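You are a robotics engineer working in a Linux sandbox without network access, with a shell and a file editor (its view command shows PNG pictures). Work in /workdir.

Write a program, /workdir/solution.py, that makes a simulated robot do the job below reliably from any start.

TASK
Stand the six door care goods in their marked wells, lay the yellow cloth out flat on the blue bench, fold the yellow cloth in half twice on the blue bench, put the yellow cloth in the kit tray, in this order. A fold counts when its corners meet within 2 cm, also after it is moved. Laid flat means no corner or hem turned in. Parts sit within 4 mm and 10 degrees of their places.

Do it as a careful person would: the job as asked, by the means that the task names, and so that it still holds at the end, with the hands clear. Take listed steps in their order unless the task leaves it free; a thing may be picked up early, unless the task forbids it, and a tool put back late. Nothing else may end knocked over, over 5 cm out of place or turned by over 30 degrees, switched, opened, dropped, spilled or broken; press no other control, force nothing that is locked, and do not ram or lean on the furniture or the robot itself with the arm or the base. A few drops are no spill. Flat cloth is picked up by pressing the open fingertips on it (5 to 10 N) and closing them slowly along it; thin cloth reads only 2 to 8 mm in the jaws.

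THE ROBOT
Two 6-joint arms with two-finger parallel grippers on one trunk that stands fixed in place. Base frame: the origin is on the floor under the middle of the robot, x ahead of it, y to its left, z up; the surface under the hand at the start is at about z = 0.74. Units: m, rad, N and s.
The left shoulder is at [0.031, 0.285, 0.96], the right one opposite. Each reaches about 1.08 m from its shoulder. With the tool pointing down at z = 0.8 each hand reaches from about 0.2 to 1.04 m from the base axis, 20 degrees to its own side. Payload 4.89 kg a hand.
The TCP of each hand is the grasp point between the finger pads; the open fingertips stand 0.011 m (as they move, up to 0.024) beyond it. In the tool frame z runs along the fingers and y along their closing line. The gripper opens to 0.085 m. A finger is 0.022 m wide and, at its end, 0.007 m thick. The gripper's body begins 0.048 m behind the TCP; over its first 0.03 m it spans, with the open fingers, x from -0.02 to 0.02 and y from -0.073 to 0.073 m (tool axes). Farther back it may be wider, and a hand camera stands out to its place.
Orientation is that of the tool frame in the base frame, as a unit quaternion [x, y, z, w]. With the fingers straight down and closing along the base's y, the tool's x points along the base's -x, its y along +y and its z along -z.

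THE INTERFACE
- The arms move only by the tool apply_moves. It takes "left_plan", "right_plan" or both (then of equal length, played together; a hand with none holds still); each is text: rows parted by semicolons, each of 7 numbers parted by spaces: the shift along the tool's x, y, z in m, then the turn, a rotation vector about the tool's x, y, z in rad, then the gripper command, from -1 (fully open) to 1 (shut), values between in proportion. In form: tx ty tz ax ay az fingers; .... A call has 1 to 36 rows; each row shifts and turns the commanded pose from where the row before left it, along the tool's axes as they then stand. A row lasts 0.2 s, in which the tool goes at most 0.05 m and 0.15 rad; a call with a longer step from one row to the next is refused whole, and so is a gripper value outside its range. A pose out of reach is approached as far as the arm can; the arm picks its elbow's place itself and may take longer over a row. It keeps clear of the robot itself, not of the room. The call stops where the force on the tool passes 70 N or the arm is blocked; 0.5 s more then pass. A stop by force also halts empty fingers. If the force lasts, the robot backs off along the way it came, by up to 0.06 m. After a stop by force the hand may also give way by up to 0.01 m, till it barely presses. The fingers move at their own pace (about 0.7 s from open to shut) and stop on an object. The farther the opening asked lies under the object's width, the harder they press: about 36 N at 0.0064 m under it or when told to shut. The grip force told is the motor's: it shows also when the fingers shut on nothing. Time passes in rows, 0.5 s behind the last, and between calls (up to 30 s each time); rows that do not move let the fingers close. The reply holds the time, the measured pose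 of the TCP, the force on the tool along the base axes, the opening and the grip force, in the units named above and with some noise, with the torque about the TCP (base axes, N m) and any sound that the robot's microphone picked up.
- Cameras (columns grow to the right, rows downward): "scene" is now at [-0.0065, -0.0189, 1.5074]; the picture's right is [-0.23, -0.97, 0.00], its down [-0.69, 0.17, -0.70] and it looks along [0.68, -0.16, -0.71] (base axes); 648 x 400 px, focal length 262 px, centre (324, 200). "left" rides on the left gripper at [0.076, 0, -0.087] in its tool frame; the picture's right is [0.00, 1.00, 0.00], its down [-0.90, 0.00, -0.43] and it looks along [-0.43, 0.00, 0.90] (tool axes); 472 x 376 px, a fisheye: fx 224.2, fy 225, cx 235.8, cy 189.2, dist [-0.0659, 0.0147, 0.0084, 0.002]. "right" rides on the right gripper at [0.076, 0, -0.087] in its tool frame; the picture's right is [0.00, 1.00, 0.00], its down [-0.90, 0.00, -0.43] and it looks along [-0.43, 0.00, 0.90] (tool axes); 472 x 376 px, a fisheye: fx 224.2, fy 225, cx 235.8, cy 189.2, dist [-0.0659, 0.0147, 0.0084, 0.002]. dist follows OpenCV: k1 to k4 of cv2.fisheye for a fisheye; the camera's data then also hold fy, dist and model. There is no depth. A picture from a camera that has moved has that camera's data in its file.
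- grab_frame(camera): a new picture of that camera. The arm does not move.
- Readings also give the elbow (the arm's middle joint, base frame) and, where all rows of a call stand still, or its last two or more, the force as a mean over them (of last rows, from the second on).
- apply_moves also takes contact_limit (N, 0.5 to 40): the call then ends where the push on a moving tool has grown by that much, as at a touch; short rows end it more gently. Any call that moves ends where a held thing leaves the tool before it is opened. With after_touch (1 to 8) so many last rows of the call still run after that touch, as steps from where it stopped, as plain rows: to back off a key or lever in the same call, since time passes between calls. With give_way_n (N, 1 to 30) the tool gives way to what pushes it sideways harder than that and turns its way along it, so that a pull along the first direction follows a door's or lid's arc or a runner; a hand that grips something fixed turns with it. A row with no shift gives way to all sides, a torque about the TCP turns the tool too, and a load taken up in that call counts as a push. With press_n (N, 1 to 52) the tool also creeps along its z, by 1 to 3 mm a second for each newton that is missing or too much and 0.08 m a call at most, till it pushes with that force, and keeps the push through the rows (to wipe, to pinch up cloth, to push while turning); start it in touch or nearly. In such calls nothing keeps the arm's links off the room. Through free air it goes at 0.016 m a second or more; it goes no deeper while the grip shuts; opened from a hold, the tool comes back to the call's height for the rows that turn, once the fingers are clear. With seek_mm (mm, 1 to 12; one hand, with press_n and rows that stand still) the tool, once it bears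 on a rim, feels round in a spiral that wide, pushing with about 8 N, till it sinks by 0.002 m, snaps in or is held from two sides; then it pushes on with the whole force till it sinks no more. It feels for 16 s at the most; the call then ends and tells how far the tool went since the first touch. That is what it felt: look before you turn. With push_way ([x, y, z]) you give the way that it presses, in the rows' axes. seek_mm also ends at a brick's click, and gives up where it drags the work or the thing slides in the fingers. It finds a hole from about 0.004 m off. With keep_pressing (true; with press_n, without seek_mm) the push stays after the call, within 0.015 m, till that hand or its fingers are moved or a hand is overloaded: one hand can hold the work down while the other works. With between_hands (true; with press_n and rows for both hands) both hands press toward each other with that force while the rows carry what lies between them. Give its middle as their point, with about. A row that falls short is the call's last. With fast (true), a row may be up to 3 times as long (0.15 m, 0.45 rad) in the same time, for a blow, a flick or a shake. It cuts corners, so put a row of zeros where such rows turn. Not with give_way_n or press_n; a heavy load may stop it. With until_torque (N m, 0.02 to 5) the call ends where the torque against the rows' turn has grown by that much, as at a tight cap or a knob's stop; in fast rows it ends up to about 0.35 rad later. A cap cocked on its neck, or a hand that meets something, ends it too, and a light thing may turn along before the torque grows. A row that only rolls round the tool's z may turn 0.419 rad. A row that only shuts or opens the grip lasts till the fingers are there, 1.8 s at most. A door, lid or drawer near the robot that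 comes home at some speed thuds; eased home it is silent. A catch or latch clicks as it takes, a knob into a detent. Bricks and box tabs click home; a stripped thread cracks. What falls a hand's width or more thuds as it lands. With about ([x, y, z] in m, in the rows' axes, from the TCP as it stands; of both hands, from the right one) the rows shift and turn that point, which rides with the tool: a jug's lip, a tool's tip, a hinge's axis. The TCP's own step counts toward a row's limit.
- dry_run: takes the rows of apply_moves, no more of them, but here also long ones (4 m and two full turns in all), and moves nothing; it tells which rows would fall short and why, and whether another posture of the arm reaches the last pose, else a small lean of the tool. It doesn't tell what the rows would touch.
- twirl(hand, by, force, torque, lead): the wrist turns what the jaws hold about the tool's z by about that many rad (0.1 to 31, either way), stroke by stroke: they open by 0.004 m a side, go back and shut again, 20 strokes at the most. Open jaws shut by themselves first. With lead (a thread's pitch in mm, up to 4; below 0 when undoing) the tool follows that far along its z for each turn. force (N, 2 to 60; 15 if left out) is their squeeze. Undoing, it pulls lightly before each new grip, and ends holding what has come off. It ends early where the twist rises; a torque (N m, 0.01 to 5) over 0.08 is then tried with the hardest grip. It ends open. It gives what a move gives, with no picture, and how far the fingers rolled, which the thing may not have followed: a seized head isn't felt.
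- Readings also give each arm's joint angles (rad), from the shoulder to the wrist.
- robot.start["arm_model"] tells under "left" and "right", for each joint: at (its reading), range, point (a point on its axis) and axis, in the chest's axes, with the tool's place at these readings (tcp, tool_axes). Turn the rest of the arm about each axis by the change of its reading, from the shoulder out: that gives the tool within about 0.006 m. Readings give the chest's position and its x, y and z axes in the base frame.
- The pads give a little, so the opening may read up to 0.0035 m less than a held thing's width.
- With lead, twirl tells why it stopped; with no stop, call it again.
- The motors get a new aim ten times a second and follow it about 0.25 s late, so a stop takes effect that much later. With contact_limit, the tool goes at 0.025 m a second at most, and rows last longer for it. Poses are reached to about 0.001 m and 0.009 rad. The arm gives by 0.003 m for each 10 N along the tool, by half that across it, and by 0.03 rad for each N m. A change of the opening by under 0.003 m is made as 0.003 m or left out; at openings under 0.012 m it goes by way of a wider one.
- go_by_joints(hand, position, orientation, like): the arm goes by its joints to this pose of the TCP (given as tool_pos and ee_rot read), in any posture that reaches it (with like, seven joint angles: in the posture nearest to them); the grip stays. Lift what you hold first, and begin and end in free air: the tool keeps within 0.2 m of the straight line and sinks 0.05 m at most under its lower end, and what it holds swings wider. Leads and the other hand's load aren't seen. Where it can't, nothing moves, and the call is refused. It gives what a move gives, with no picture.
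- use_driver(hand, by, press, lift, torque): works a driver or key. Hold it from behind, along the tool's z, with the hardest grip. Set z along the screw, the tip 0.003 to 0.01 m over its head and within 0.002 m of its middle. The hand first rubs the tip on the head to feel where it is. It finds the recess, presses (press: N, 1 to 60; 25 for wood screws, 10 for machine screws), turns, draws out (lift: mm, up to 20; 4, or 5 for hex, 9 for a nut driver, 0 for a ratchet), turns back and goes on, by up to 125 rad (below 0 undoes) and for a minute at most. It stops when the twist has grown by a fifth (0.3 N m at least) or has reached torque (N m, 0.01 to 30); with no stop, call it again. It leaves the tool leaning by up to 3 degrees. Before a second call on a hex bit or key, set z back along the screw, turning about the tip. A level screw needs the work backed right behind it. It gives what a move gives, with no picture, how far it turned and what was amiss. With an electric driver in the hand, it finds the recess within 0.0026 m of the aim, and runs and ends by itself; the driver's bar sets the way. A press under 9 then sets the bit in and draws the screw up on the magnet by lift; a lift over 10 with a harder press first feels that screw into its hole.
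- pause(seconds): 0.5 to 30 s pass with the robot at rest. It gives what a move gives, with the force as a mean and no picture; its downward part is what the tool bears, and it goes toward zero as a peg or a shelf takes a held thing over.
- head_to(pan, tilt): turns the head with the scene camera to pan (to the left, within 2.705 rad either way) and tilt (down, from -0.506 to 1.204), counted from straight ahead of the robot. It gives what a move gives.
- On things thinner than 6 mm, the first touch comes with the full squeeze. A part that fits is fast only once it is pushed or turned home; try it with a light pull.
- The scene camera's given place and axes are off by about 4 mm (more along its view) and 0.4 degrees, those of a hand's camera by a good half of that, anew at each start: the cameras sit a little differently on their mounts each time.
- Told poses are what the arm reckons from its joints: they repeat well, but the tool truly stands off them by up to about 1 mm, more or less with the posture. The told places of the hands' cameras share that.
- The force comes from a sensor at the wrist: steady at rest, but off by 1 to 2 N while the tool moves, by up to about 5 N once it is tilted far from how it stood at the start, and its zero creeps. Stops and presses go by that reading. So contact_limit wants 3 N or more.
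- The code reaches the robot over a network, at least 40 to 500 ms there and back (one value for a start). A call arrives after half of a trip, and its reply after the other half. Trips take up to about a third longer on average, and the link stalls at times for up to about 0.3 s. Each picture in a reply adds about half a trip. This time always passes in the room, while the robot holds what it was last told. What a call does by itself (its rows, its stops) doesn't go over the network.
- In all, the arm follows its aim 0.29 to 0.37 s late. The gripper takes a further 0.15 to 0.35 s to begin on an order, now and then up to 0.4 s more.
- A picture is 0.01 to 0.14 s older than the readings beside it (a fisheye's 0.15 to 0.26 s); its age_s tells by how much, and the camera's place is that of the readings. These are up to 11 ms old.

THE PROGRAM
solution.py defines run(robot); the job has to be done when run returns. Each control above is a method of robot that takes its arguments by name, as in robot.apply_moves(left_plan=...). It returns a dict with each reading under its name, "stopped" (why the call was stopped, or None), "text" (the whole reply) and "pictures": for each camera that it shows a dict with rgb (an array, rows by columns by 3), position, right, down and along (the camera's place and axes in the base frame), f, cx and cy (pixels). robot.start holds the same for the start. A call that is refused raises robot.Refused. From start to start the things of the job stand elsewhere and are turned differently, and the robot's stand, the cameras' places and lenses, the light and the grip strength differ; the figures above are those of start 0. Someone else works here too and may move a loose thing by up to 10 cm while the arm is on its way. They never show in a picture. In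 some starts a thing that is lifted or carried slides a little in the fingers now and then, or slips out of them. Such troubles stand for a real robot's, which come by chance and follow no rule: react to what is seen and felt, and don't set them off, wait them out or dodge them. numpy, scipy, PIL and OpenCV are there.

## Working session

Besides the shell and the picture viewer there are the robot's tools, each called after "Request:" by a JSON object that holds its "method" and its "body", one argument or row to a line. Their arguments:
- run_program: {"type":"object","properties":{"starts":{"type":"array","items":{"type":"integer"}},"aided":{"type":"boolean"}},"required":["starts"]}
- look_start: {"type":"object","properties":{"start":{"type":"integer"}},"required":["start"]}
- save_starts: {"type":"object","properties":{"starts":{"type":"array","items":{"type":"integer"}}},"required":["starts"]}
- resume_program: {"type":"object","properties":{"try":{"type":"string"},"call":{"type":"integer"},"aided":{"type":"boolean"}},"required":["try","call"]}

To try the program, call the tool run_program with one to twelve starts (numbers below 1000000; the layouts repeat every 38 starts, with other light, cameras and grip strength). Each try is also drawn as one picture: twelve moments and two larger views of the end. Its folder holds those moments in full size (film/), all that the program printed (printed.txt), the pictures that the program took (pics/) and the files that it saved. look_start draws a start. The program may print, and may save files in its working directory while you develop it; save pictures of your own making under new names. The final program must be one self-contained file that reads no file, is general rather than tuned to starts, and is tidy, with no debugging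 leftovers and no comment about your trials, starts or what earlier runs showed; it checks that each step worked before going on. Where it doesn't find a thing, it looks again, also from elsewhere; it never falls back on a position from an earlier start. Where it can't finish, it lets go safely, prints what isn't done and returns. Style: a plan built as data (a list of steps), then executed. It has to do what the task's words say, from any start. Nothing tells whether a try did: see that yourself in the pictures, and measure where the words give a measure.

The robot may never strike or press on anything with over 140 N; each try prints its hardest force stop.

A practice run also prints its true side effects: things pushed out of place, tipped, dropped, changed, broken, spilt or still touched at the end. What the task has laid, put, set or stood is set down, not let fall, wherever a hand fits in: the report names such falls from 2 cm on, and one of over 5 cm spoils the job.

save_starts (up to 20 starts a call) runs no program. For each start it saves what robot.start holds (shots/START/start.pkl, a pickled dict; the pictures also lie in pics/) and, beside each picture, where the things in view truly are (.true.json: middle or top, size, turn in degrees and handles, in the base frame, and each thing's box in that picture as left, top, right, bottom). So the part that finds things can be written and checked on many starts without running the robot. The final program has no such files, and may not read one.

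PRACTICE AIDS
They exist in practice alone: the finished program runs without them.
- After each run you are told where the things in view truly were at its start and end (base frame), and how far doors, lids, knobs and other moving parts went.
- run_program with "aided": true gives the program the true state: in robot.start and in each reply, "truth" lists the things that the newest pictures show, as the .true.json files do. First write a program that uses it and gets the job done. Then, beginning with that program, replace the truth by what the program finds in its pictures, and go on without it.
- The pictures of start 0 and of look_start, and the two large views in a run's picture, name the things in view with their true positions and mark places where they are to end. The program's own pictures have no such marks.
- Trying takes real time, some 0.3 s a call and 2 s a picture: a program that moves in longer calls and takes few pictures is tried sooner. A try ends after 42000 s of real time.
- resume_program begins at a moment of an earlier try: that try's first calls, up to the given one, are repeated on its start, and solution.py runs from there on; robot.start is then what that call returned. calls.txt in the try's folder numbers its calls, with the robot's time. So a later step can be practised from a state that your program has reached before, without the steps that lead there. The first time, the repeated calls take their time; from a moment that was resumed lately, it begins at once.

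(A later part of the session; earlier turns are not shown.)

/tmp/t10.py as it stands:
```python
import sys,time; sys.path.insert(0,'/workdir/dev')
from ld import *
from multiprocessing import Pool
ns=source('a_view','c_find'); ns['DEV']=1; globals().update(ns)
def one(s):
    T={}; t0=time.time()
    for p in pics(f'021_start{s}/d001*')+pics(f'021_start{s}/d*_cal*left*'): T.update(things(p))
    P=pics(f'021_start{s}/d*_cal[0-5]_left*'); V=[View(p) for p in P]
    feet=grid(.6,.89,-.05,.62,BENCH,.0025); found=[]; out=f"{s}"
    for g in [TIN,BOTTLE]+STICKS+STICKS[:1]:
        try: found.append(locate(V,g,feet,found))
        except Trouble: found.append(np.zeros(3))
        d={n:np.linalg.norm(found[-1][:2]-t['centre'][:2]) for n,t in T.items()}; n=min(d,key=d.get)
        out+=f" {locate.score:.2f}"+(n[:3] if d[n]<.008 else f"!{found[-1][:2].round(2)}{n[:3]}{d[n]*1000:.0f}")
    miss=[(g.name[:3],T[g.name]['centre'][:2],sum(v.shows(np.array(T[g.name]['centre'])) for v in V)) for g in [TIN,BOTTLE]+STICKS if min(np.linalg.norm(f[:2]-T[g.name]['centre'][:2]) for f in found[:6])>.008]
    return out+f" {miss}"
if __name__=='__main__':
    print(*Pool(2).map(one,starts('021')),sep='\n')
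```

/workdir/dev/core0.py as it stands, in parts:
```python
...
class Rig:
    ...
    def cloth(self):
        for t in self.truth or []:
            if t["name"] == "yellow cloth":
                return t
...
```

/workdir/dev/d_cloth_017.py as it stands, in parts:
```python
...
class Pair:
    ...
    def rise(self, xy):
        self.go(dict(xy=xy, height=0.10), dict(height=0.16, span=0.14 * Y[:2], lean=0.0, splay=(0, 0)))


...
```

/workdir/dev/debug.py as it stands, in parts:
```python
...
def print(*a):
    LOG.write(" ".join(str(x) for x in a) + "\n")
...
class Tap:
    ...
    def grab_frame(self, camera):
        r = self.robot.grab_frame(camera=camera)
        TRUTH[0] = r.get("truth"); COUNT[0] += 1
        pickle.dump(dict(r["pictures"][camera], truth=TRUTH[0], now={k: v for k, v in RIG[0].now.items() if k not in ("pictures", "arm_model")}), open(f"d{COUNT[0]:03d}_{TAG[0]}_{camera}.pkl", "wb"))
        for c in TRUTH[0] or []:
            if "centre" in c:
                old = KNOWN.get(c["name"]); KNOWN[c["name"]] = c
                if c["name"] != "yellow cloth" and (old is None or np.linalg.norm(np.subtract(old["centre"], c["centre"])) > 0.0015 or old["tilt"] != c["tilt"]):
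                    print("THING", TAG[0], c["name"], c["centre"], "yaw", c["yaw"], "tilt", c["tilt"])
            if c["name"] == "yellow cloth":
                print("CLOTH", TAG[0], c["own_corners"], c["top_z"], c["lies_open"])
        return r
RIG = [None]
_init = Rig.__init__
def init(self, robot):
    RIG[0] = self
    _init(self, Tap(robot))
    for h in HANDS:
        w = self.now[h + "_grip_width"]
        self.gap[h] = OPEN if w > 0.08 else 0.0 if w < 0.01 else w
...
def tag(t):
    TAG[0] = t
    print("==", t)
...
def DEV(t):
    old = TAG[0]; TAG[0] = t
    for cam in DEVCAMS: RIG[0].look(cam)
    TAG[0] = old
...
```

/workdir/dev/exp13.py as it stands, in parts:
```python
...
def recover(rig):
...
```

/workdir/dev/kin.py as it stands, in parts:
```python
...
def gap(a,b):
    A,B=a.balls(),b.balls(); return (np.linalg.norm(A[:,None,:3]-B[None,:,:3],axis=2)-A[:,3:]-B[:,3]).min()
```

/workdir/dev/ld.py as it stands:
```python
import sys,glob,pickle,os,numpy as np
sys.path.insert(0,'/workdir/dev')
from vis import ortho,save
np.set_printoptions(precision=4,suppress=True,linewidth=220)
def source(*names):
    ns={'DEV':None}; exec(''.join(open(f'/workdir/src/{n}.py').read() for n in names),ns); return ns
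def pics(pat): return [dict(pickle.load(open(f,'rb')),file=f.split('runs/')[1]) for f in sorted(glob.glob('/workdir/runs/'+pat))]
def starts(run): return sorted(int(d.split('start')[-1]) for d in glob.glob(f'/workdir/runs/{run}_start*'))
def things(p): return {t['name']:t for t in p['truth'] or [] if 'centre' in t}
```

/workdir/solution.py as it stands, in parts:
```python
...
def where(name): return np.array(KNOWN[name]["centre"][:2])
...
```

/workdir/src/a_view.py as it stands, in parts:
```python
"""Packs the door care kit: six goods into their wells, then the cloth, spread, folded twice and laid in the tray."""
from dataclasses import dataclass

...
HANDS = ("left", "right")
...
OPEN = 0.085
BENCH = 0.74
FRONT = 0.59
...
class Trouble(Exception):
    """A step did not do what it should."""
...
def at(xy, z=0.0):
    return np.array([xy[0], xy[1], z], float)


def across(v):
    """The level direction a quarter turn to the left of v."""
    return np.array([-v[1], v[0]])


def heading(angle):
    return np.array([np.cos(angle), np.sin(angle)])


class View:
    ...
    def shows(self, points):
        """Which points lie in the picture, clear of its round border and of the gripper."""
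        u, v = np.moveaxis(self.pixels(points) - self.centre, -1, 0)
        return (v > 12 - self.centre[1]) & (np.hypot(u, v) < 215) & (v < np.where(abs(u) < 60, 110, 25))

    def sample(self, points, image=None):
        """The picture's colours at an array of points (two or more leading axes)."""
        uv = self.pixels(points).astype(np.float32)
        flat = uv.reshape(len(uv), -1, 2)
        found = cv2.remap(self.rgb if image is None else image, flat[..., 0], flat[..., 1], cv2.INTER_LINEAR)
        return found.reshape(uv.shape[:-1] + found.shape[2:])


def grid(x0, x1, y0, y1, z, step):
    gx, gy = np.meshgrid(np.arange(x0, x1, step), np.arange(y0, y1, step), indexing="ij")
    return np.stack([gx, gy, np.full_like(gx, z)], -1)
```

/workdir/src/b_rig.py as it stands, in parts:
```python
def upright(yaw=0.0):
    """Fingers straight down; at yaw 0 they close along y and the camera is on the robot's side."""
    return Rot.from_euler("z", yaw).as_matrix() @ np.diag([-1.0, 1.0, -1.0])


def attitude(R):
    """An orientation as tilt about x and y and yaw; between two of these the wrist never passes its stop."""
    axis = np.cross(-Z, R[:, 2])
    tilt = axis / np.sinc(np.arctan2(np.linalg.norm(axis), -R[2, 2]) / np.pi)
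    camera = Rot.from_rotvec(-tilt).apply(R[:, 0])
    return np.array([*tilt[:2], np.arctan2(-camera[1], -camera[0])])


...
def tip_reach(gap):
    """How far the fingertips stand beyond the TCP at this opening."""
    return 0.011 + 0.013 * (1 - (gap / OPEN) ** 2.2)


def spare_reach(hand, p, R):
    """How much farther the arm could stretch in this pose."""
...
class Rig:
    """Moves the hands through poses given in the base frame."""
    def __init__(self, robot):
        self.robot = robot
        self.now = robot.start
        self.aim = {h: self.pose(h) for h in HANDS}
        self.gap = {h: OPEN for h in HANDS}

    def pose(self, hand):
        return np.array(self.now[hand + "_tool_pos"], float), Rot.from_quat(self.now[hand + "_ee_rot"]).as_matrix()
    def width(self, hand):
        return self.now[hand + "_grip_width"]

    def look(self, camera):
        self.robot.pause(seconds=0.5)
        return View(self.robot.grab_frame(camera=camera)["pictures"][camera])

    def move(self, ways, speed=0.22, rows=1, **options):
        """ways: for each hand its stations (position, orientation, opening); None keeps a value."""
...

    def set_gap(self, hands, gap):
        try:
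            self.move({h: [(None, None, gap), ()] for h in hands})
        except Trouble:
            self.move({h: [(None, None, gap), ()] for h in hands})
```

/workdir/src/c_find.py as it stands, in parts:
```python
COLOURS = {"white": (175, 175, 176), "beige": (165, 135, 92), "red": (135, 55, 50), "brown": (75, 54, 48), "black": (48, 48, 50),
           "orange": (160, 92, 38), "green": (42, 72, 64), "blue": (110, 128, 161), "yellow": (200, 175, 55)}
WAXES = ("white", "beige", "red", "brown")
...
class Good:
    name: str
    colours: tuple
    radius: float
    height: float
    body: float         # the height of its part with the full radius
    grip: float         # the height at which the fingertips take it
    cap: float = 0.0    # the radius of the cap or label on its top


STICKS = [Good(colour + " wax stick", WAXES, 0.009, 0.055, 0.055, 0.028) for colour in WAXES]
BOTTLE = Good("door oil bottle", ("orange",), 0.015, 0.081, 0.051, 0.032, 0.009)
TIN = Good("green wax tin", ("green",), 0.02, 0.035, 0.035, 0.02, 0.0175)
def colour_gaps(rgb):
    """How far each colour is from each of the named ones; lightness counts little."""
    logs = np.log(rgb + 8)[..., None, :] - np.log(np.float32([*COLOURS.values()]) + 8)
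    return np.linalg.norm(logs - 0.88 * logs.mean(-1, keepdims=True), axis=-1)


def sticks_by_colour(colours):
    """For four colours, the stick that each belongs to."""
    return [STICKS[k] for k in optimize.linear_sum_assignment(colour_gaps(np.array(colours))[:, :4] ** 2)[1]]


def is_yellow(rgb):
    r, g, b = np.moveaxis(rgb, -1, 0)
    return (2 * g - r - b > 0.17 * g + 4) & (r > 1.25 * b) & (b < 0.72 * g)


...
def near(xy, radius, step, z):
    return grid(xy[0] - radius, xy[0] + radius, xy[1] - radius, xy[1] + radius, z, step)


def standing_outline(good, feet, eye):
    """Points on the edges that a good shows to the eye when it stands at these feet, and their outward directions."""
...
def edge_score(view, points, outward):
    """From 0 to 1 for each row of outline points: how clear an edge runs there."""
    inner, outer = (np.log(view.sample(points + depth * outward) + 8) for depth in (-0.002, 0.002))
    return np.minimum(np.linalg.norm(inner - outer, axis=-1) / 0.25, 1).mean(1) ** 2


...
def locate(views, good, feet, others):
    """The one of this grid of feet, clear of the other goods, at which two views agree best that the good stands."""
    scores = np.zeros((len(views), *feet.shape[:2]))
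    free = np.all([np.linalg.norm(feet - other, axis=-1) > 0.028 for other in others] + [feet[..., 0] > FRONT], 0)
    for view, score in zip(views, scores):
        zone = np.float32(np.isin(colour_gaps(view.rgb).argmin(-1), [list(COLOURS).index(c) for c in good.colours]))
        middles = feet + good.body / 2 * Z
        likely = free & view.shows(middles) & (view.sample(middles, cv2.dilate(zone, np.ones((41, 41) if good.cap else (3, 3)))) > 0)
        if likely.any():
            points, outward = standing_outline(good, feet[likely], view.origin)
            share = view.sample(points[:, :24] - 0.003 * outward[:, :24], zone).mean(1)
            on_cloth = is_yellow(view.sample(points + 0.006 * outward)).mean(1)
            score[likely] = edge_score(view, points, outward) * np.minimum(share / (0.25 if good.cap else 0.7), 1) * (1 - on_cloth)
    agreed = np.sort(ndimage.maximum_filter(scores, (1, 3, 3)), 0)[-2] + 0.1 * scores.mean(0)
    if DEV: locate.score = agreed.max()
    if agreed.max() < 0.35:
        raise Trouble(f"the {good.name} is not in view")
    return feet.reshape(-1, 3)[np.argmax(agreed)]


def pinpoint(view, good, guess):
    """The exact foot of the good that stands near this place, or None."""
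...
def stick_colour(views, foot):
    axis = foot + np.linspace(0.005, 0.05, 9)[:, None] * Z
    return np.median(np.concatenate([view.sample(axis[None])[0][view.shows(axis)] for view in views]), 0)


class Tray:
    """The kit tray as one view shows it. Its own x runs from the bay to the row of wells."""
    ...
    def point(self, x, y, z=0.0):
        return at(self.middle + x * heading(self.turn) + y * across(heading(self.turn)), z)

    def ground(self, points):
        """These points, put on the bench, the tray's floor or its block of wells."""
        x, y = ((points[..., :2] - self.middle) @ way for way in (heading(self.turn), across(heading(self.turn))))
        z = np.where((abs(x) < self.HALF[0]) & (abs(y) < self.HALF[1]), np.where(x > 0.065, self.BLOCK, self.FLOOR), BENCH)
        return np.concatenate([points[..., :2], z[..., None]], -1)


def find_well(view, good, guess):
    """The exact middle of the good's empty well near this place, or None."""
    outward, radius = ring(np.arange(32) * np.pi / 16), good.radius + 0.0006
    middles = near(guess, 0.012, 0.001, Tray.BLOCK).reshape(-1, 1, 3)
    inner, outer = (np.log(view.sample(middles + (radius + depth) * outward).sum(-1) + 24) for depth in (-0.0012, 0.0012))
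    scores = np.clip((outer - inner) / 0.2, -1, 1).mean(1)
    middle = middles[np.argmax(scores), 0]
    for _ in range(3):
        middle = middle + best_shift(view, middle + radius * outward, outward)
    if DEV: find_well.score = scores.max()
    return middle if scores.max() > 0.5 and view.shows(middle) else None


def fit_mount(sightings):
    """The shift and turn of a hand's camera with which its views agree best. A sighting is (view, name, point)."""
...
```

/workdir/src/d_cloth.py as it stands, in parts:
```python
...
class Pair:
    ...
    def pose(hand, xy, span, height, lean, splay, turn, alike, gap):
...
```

```bash
cd /workdir; git -C /workdir status >/dev/null 2>&1; mv src/d_cloth.py src/e_cloth.py; cp src/e_cloth.py dev/d_cloth_020.py
python - <<'E'
s=open('src/c_find.py').read()
s=s.replace('''    colours: tuple
''','''    colours: tuple      # its own colour, then those that it may seem to have
''')
s=s.replace('Good(colour + " wax stick", WAXES,','Good(colour + " wax stick", (colour, *WAXES),')
s=s.replace('("orange",), 0.015','("orange", "beige", "yellow"), 0.015')
old=s[s.index("    for view, score in zip(views, scores):"):s.index("    agreed = ")]
new='''    weights = np.float32([1 if name == good.colours[0] else 0.7 * (name in good.colours) for name in COLOURS])
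    middles = feet + good.body / 2 * Z
    for view, score in zip(views, scores):
        zone = weights[colour_gaps(view.rgb).argmin(-1)]
        likely = free & view.shows(middles) & (view.sample(middles, cv2.dilate(zone, np.ones((31, 31) if good.cap else (3, 3)))) > 0)
        if likely.any():
            points, outward = standing_outline(good, feet[likely], view.origin)
            share = view.sample((points - 0.003 * outward)[:, :24], zone).mean(1) / (0.3 if good.cap else 0.8)
            on_cloth = is_yellow(view.sample((points + 0.006 * outward)[:, :24])).mean(1)
            score[likely] = edge_score(view, points, outward) * np.minimum(share, 1) * (1 - on_cloth)
'''
s=s.replace(old,new)
old=s[s.index("    def ground(self"):s.index("def find_well")]
new='''    def ground(self, points):
        """These points, put on the bench, the tray's floor or the top of its block of wells."""
        own = (points[..., :2] - self.middle) @ np.column_stack([heading(self.turn), across(heading(self.turn))])
        block = (own[..., 0] > 0.065) & (np.linalg.norm(own[..., None, :] - self.WELLS, axis=-1).min(-1) > 0.009)
        z = np.where((abs(own) < self.HALF).all(-1), np.where(block, self.BLOCK, self.FLOOR), BENCH)
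        return np.concatenate([points[..., :2], z[..., None]], -1)


'''
s=s.replace(old,new)
open('src/c_find.py','w').write(s)
s=open('src/b_rig.py').read()
s=s.replace('''        self.gap = {h: OPEN for h in HANDS}
''','''        self.gap = {h: OPEN for h in HANDS}
        self.mount = {h: np.zeros(6) for h in HANDS}
''')
s=s.replace('["pictures"][camera])','["pictures"][camera], self.mount[camera])')
s=s.replace('''    def set_gap(self, hands, gap):''','''    def rise(self, hand, z):
        self.move({hand: [(at(self.aim[hand][0], max(z, self.aim[hand][0][2])),)]})

    def set_gap(self, hands, gap):''')
open('src/b_rig.py','w').write(s)
s=open('dev/debug.py').read()
s=s.replace("    _init(self, Tap(robot))\n","    _init(self, Tap(robot)); self.mount['scene'] = np.zeros(6)\n")
s=s.replace("truth=TRUTH[0], now=","truth=TRUTH[0], mount=RIG[0].mount[camera], now=")
open('dev/debug.py','w').write(s)
s=open('dev/ld.py').read()
open('dev/ld.py','w').write(s)
E
cat > src/d_goods.py <<'E'


CARRY = BENCH + 0.048   # the height of a carried good's foot
TRAVEL = 0.93           # the height at which an empty hand clears the goods
LEAFLET = 0.9           # the leaflet leans behind this


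class Job:
    """The robot and what it has found out so far."""

    def __init__(self, robot):
        self.rig = Rig(robot)
        self.tray = None
        self.home = None    # where the tray belongs
        self.wells = {}     # each good's well, in the tray's axes
        self.feet = {}      # where each good stands
        self.waiting = []   # the goods that are not yet in their wells
        self.good, self.hand, self.held = None, "right", None   # the good in work, its hand, its foot in that tool's frame

    def route(self):
        """The way to the wells along the bench's front, round the cloth. The left hand brings goods to its first point."""
        y = self.tray.middle[1]
        return [np.array([FRONT + 0.055, y + 0.43]), np.array([FRONT + 0.045, y + 0.14]), self.tray.point(-0.08, 0.05)[:2]]

    def way_from(self, xy):
        """The points of the route that a good at this place has still to pass."""
        gate, corner, bay = self.route()
        return [gate, corner, bay] if xy[1] > gate[1] else [np.array([gate[0], xy[1]]), corner, bay] if xy[1] > corner[1] else [bay]


def park(job, hand):
    job.rig.rise(hand, TRAVEL)
    place = (0.60, job.tray.middle[1] + 0.75) if hand == "left" else (0.75, job.tray.middle[1])
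    job.rig.move({hand: [(at(place, 0.98),)]})


def look_round(rig, hand, p):
    """Three views from one place, with the hand turned a quarter further for each."""
    views = []
    for yaw in np.array([1, 0, -1]) * np.copysign(np.pi / 2, attitude(rig.aim[hand][1])[2]):
        rig.move({hand: [(p, upright(yaw), OPEN)]})
        views.append(rig.look(hand))
    return views


def find_tray(job):
    job.rig.rise("right", TRAVEL)
    for y in (job.tray.middle[1] if job.tray else -0.3, -0.42, -0.18):
        job.rig.move({"right": [(np.array([0.80, y, 0.98]), upright(), OPEN)]})
        view = job.rig.look("right")
        with suppress(Trouble):
            job.tray = Tray(view)
            if DEV: print("TRAY", job.tray.middle, np.degrees(job.tray.turn))
            return view
    raise Trouble("the tray is not in view")


def find_wells(job):
    """Finds the wells, reads their marks and lets them tell how the right camera sits."""
    views = [find_tray(job)]
    views += look_round(job.rig, "right", job.tray.point(0.085, 0, 0.86))
    sightings = [(view, k, find_well(view, good, job.tray.point(*well)))
                 for k, (good, well) in enumerate(zip([*STICKS, BOTTLE, TIN], Tray.WELLS)) for view in views]
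    sightings = [sighting for sighting in sightings if sighting[2] is not None]
    wells = [middle for view, k, middle in sightings if view is views[2]]
    if len(wells) < 6 or len(sightings) < 15:
        raise Trouble("the wells are not in view")
    job.rig.mount["right"] = fit_mount(sightings)
    marks = [near(well - 0.0275 * at(heading(job.tray.turn)), 0.002, 0.0005, Tray.BLOCK) for well in wells[:4]]
    sticks = sticks_by_colour([np.median(views[2].sample(mark), (0, 1)) for mark in marks])
    job.wells = dict(zip([*sticks, BOTTLE, TIN], Tray.WELLS))
    if DEV: print("WELLS", len(sightings), job.rig.mount["right"] * 1000, [g.name for g in sticks])
    park(job, "right")


def find_goods(job):
    """Finds the six goods and lets them tell how the left camera sits."""
    rig, y = job.rig, job.tray.middle[1] + 0.59
    rig.rise("left", 0.98)
    views = [view for side in (-0.11, 0.11) for view in look_round(rig, "left", np.array([0.78, y + side, 0.98]))]
    feet = []
    for good in (TIN, BOTTLE, *STICKS):
        feet.append(locate(views, good, grid(FRONT, LEAFLET, y - 0.32, y + 0.3, BENCH, 0.0025), feet))
        if DEV: print("FOUND", feet[-1], locate.score)
    job.waiting = [TIN, BOTTLE, *sticks_by_colour([stick_colour(views, foot) for foot in feet[2:]])]
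    job.feet = dict(zip(job.waiting, feet))
    sightings = [(view, good, pinpoint(view, good, foot)) for good, foot in job.feet.items() for view in views]
    rig.mount["left"] = fit_mount([(view, good, foot + good.body / 2 * Z) for view, good, foot in sightings if foot is not None])
    if DEV: print("GOODS", rig.mount["left"] * 1000, {g.name[:5]: (f[:2] - KNOWN[g.name]["centre"][:2]).round(3) for g, f in job.feet.items() if g.name in KNOWN})


def free_turn(job, good, foot, liked):
    """The hand's orientation that leaves its fingers most room round the good at this place."""
    def room(yaw):
        least = min(0.02, LEAFLET - foot[0] - 0.07 * abs(np.sin(yaw)) - 0.02 * abs(np.cos(yaw)))
        for other, there in job.feet.items():
            if other is not good:
                over = there[2] + other.height - foot[2] - good.grip
                extent = 0.011 if over < 0.031 else 0.02, good.radius + 0.016 + max(0, over - 0.012) / 2
                beyond = np.maximum(abs((there - foot) @ upright(yaw))[:2] - extent, 0)
                least = min(least, np.linalg.norm(beyond) - other.radius)
        return least - 0.002 * abs(yaw - liked)

    return upright(max(np.linspace(-np.pi / 2, np.pi / 2, 25), key=room))


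def holds_good(job):
    return job.rig.gap[job.hand] < 2 * job.good.radius and abs(job.rig.width(job.hand) - 2 * job.good.radius) < 0.0022


def take(job, hand):
    """Looks at the good from close by, grips it and lifts it."""
    rig, good, foot = job.rig, job.good, job.feet[job.good]
    park(job, HANDS[hand == "left"])
    job.hand = hand
    rig.rise(hand, TRAVEL)
    R = free_turn(job, good, foot, np.pi / 2 * (hand == "right"))
    rig.move({hand: [(at(foot, TRAVEL), R, OPEN), (foot + 0.11 * Z,)]})
    foot = pinpoint(rig.look(hand), good, foot)
    if DEV: print("HOVER", good.name, foot, pinpoint.score, KNOWN.get(good.name, {}).get("centre"))
    if foot is None:
        raise Trouble(f"the {good.name} is no longer where it was")
    job.feet[good], width = foot, 2 * good.radius
    rig.move({hand: [(None, None, width + 0.016), (foot + (min(good.height, 0.06) + 0.005 + tip_reach(width)) * Z,)]}, speed=0.1)
    if not rig.move({hand: [(foot + (good.grip + tip_reach(width)) * Z,)]}, speed=0.025, contact_limit=6):
        raise Trouble("a finger has met something")
    rig.set_gap([hand], width - 0.004)
    if not holds_good(job):
        raise Trouble(f"the {good.name} is not in the jaws")
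    p, R = rig.pose(hand)
    job.held = R.T @ (foot - p) * [1, 0, 1]
    carry(job, [at(foot, max(CARRY, foot[2] + 0.02))])


def held_foot(job):
    p, R = job.rig.pose(job.hand)
    return p + R @ job.held


def carry(job, feet, R=None, speed=0.12, **options):
    """Takes the held good's foot through these points. False where it ended at a touch."""
    if DEV: print("  carry", np.round(feet[-1], 4))
    now = job.rig.pose(job.hand)[1]
    reached = job.rig.move({job.hand: [(foot - (now if R is None else R) @ job.held, R) for foot in feet]}, speed, **options)
    if not holds_good(job):
        raise Trouble(f"the {job.good.name} has left the jaws")
    return reached


def lower(job, foot):
    return carry(job, [foot], speed=0.025, contact_limit=4)


def release(job):
    job.feet[job.good] = job.tray.ground(held_foot(job))
    job.rig.set_gap([job.hand], 2 * job.good.radius + 0.01)
    job.rig.rise(job.hand, TRAVEL)


def set_down(job, way):
    """Carries the good along this way and stands it on the bench at its end."""
    end = at(way[-1], BENCH)
    carry(job, [at(xy, CARRY) for xy in (held_foot(job), *way)], free_turn(job, job.good, end, attitude(job.rig.aim[job.hand][1])[2]))
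    if lower(job, end - 0.012 * Z):
        raise Trouble(f"the {job.good.name} has not met the bench")
    release(job)


def seat(job):
    """Carries the good to its well, looks at the well once more and feels the good in."""
    tray, good = job.tray, job.good
    x, y = job.wells[good]
    carry(job, [at(xy, CARRY) for xy in (*job.way_from(job.feet[good]), tray.point(x - 0.045, y))], upright(np.pi / 2 + tray.turn))
    well = find_well(job.rig.look("right"), good, tray.point(x, y))
    if DEV: print("WELL", well, find_well.score, "foot", held_foot(job), "true", KNOWN.get(good.name, {}).get("centre"), KNOWN.get(good.name, {}).get("tilt"))
    if well is None:
        raise Trouble(f"the well of the {good.name} is not in view")
    carry(job, [at(well, CARRY)])
    lower(job, well + 0.002 * Z)
    for miss in (0 * X, X, -X, Y, -Y):
        foot = held_foot(job)
        carry(job, [foot + 0.003 * Z, at(well + 0.0016 * miss, foot[2] + 0.003)], speed=0.03)
        lower(job, at(well + 0.0016 * miss, Tray.FLOOR - 0.008))
        if DEV: print("INSERT", miss, held_foot(job) - at(well, Tray.FLOOR), job.rig.now["right_wrist_torque"])
        if held_foot(job)[2] < Tray.FLOOR + 0.007:
            return release(job)
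    raise Trouble(f"the {good.name} does not go into its well")


def stand_next_good(job):
    """Stands the good that is foremost on the route in its well, so that none is carried over another."""
    def distance(good):
        return np.linalg.norm(np.diff([job.feet[good][:2], *job.way_from(job.feet[good])], axis=0), axis=1).sum()

    job.good, gate = min(job.waiting, key=distance), job.route()[0]
    if DEV: tag(job.good.name.split()[0])
    foot = job.feet[job.good]
    if foot[1] > gate[1] + 0.06 or spare_reach("right", at(foot, TRAVEL), upright()) < 0.02:
        take(job, "left")
        set_down(job, [gate])
    take(job, "right")
    seat(job)
    job.waiting.remove(job.good)


def regain_good(job):
    """After a mishap: a good that is still held is put back on the bench, one that is lost is looked for."""
    rig, good = job.rig, job.good
    around = rig.aim[job.hand][0]
    if holds_good(job):
        gate = job.route()[0]
        set_down(job, [xy for xy in job.route()[::-1] if xy[1] > around[1] or xy is gate or xy[1] == gate[1]])
        return find_tray(job)
    rig.set_gap([job.hand], 2 * good.radius + 0.016)
    hand = "left" if around[1] > job.route()[0][1] else "right"
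    for each in HANDS:
        park(job, each)
    views = []
    for z, reach in ((0.95, 0.13), (1.0, 0.2)):
        views += look_round(rig, hand, np.array([min(around[0], 0.8) - (z - 0.95), around[1], z]))
        with suppress(Trouble):
            others = [foot for other, foot in job.feet.items() if other is not good]
            job.feet[good] = locate(views, good, job.tray.ground(near(around, reach, 0.0025, 0)), others)
            if DEV: print("REFOUND", job.feet[good], locate.score, KNOWN.get(good.name))
            return
    raise Trouble(f"the {good.name} is not found")


def slide_tray(job, y):
    """Slides the tray by its right wall till its middle is at this y."""
    rig = job.rig
    wall = job.tray.point(0.005, 0.0035 - Tray.HALF[1], Tray.RIM + 0.007)
    rig.move({"right": [(at(wall, TRAVEL), upright(), 0.035), (wall + 0.025 * Z,)]})
    if not rig.move({"right": [(wall,)]}, speed=0.025, contact_limit=6):
        raise Trouble("a finger has met the tray")
    rig.set_gap(["right"], 0.003)
    if not 0.004 < rig.width("right") < 0.012:
        raise Trouble("the tray's wall is not in the jaws")
    rig.move({"right": [(wall + (y - job.tray.middle[1]) * Y,)]}, speed=0.05)
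    rig.set_gap(["right"], 0.03)
    job.tray.middle[1] = y
    find_tray(job)
    if abs(job.tray.middle[1] - y) > 0.012:
        raise Trouble("the tray has not followed")


def make_room(job):
    if job.home is None:
        find_tray(job)
        job.home = job.tray.middle[1]
    slide_tray(job, job.home - 0.1)


def put_tray_back(job):
    find_tray(job)
    slide_tray(job, job.home)


def let_go_of_tray(job):
    job.rig.set_gap(["right"], 0.035)
    find_tray(job)
E
sed -i 's/^from dataclasses import dataclass/from contextlib import suppress\nfrom dataclasses import dataclass/' src/a_view.py
cat > src/f_plan.py <<'E'


@dataclass(frozen=True)
class Step:
    name: str
    act: object
    recover: object = None  # what makes ready for another try
    tries: int = 3


PLAN = [
    Step("find the tray's wells", find_wells),
    Step("find the goods", find_goods),
    *[Step(f"stand good {number} of 6 in its well", stand_next_good, regain_good, 5) for number in range(1, 7)],
    Step("slide the tray aside", make_room, let_go_of_tray),
    Step("slide the tray back", put_tray_back, let_go_of_tray),
]


def perform(job, step):
    for attempt in range(step.tries):
        try:
            if DEV: tag(step.act.__name__.split("_")[-1])
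            if attempt and step.recover:
                step.recover(job)
            step.act(job)
            return True
        except Trouble as trouble:
            print(f"{step.name}: {trouble}")
    with suppress(Trouble):
        if step.recover:
            step.recover(job)
    return False


def run(robot):
    job = Job(robot)
    for number, step in enumerate(PLAN):
        if not perform(job, step):
            print("Not done:", "; ".join(left.name for left in PLAN[number:]))
            break
    for hand in HANDS:
        with suppress(Trouble):
            job.rig.rise(hand, TRAVEL)
E
cat >> dev/debug.py <<'E'
if "run" in globals():
    _run = run
    def run(robot):
        try:
            _run(robot)
            tag("final"); RIG[0].look("scene"); print("END t", RIG[0].now["t"])
        except Exception:
            print(traceback.format_exc())
E
cat > build.sh <<'E'
#!/bin/sh
# dev build: ./build.sh [extra files]
cat src/a_view.py src/b_rig.py src/c_find.py src/d_goods.py src/e_cloth.py src/f_plan.py dev/debug.py "$@" > solution.py
python -m py_compile solution.py
E
chmod +x build.sh; ./build.sh; python /tmp/t10.py 2>&1 | grep -v Warn; cat dev/kin.py
```

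```text
0 1.05gre 1.07doo 1.09bei 0.96red 0.73bro 0.69whi 0.37![ 0.78 -0.02]yel101 []
5 1.08gre 1.06doo 1.09bei 0.96red 0.95whi 0.76bro 0.33![0. 0.]red728 []
15 1.04gre 0.94doo 1.05whi 1.04bei 0.70bro 0.22![0. 0.]doo773 0.24![0. 0.]doo773 [('red', [0.837, 0.458], np.int64(1))]
17 1.04gre 1.00doo 1.02bei 0.96red 0.85whi 1.03bro 0.34![0. 0.]gre702 []
18 1.05gre 1.04doo 1.07whi 1.05bei 1.05red 0.64bro 0.30![0. 0.]doo745 []
19 1.02gre 1.00doo 1.08bei 0.94red 0.72bro 0.70whi 0.40![0.85 0.38]red31 []
20 1.02gre 0.95doo 1.10whi 1.10bei 1.10red 1.02bro 0.35![0. 0.]bei712 []
22 1.06gre 1.02doo 1.02whi 1.07bei 1.02red 0.70bro 0.31![0. 0.]whi653 []
24 1.02gre 1.06doo 1.07whi 1.08bei 1.06red 1.08bro 0.36![0.87 0.17]car158 []
28 1.08gre 1.06doo 1.09whi 1.09bei 1.09red 0.28![0. 0.]bei726 0.30![0. 0.]bei726 [('bro', [0.838, 0.471], np.int64(2))]
30 0.98gre 1.08doo 1.10bei 0.94whi 1.04red 1.08bro 0.37![0.77 0.03]yel98 []
33 1.06gre 1.05doo 1.06whi 1.06bei 1.03red 0.86bro 0.36![0.89 0.17]red82 []
import numpy as np
from scipy.spatial.transform import Rotation as Rot
class Arm:
    def __init__(s,start,h):
        m=start['arm_model'][h]; s.at=np.array(m['at']); s.rng=np.array(m['range']); s.pt=np.array(m['point'])+[0,0,0.96]; s.ax=np.array(m['axis'],float)
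        s.tcp=np.array(m['tcp'])+[0,0,0.96]; s.R0=np.array(m['tool_axes']).T; s.q=s.at.copy(); s.idx=[0,1,3,4,5,6]
    def fk(s,q):
        R=np.eye(3); t=np.zeros(3); P=[]; A=[]
        for i in s.idx:
            p=R@s.pt[i]+t; a=R@s.ax[i]/np.linalg.norm(s.ax[i]); P.append(p); A.append(a)
            D=Rot.from_rotvec(a*(q[i]-s.at[i])).as_matrix(); R=D@R; t=D@(t-p)+p
        return R@s.tcp+t,R@s.R0,np.array(P),np.array(A)
    def ik(s,p,R):
        q=s.q.copy()
        for _ in range(12):
            pp,RR,P,A=s.fk(q); e=np.r_[p-pp,Rot.from_matrix(R@RR.T).as_rotvec()]
            if abs(e).max()<1e-4: break
            J=np.vstack([np.cross(A,pp-P).T,A.T]); q[s.idx]+=np.clip(np.linalg.solve(J.T@J+1e-5*np.eye(6),J.T@e),-.3,.3)
        s.q=q; s.P=np.vstack([P,pp-RR[:,2]*0.075]); s.tool=(pp,RR)
        room=np.minimum(q-s.rng[:,0],s.rng[:,1]-q)[s.idx]
        return abs(e).max(),room.min(),s.idx[int(room.argmin())]
    def balls(s):
        P=s.P; out=[]
        for a,b,r in ((P[2],P[3],0.045),(P[3],P[4],0.045),(P[4],P[5],0.045),(P[5],P[6],0.038)):
            out+=[(*(a+(b-a)*u),r) for u in np.linspace(0,1,9)]
        p,R=s.tool; out.append((*(p+R@[0.076,0,-0.095]),0.025))
        return np.array(out)
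def gap(a,b):
    A,B=a.balls(),b.balls(); return (np.linalg.norm(A[:,None,:3]-B[None,:,:3],axis=2)-A[:,3:]-B[:,3]).min()
```

```bash
cd /workdir; python - <<'E'
s=open('src/d_goods.py').read()
def rep(a,b):
    global s
    assert a in s, a
    s=s.replace(a,b)
rep('''    around = rig.aim[job.hand][0]
    if holds_good(job):
        gate = job.route()[0]
        set_down(job, [xy for xy in job.route()[::-1] if xy[1] > around[1] or xy is gate or xy[1] == gate[1]])
        return find_tray(job)
''','''    if job.held is not None:
        job.feet[good] = held_foot(job)
    around = job.feet[good]
    if job.held is not None and holds_good(job):
        set_down(job, [xy for xy in job.route()[:0:-1] if xy[1] > around[1]] + job.route()[:1])
        return find_tray(job)
    job.held = None
''')
rep('''    job.feet[job.good] = job.tray.ground(held_foot(job))
''','''    job.feet[job.good], job.held = job.tray.ground(held_foot(job)), None
''')
rep('park(job, HANDS[hand == "left"])','park(job, "right" if hand == "left" else "left")')
rep('''    job.rig.move({hand: [(at(place, 0.98),)]})
''','''    if np.linalg.norm(job.rig.aim[hand][0][:2] - place) > 0.01:
        job.rig.move({hand: [(at(place, 0.98),)]})
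''')
rep('''    views = [view for side in (-0.11, 0.11) for view in look_round(rig, "left", np.array([0.78, y + side, 0.98]))]''',
'''    views = [view for side in (-0.11, 0.11) for view in look_round(rig, "left", [0.78, y + side, 0.98] + job.elsewhere())]''')
rep('''job.tray.point(0.085, 0, 0.86))''','''job.tray.point(0.085, 0, 0.86) + job.elsewhere())''')
rep('''    def route(self):''','''    def elsewhere(self):
        """A shift of the places to look from, another one for each try of a step."""
        return self.attempt * np.array([-0.02, 0.015, 0.02])

    def route(self):''')
rep('''        self.tray = None
''','''        self.attempt = 0
        self.tray = None
''')
open('src/d_goods.py','w').write(s)
s=open('src/b_rig.py').read()
rep('''        self.move({hand: [(at(self.aim[hand][0], max(z, self.aim[hand][0][2])),)]})
''','''        if self.aim[hand][0][2] < z - 0.005:
            self.move({hand: [(at(self.aim[hand][0], z),)]})
''')
open('src/b_rig.py','w').write(s)
s=open('src/c_find.py').read()
rep("agreed.max() < 0.35","agreed.max() < 0.45")
open('src/c_find.py','w').write(s)
s=open('src/f_plan.py').read()
rep("    for attempt in range(step.tries):","    for job.attempt in range(step.tries):")
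rep("if attempt and","if job.attempt and")
open('src/f_plan.py','w').write(s)
E
./build.sh
```

```text
(no output)
```

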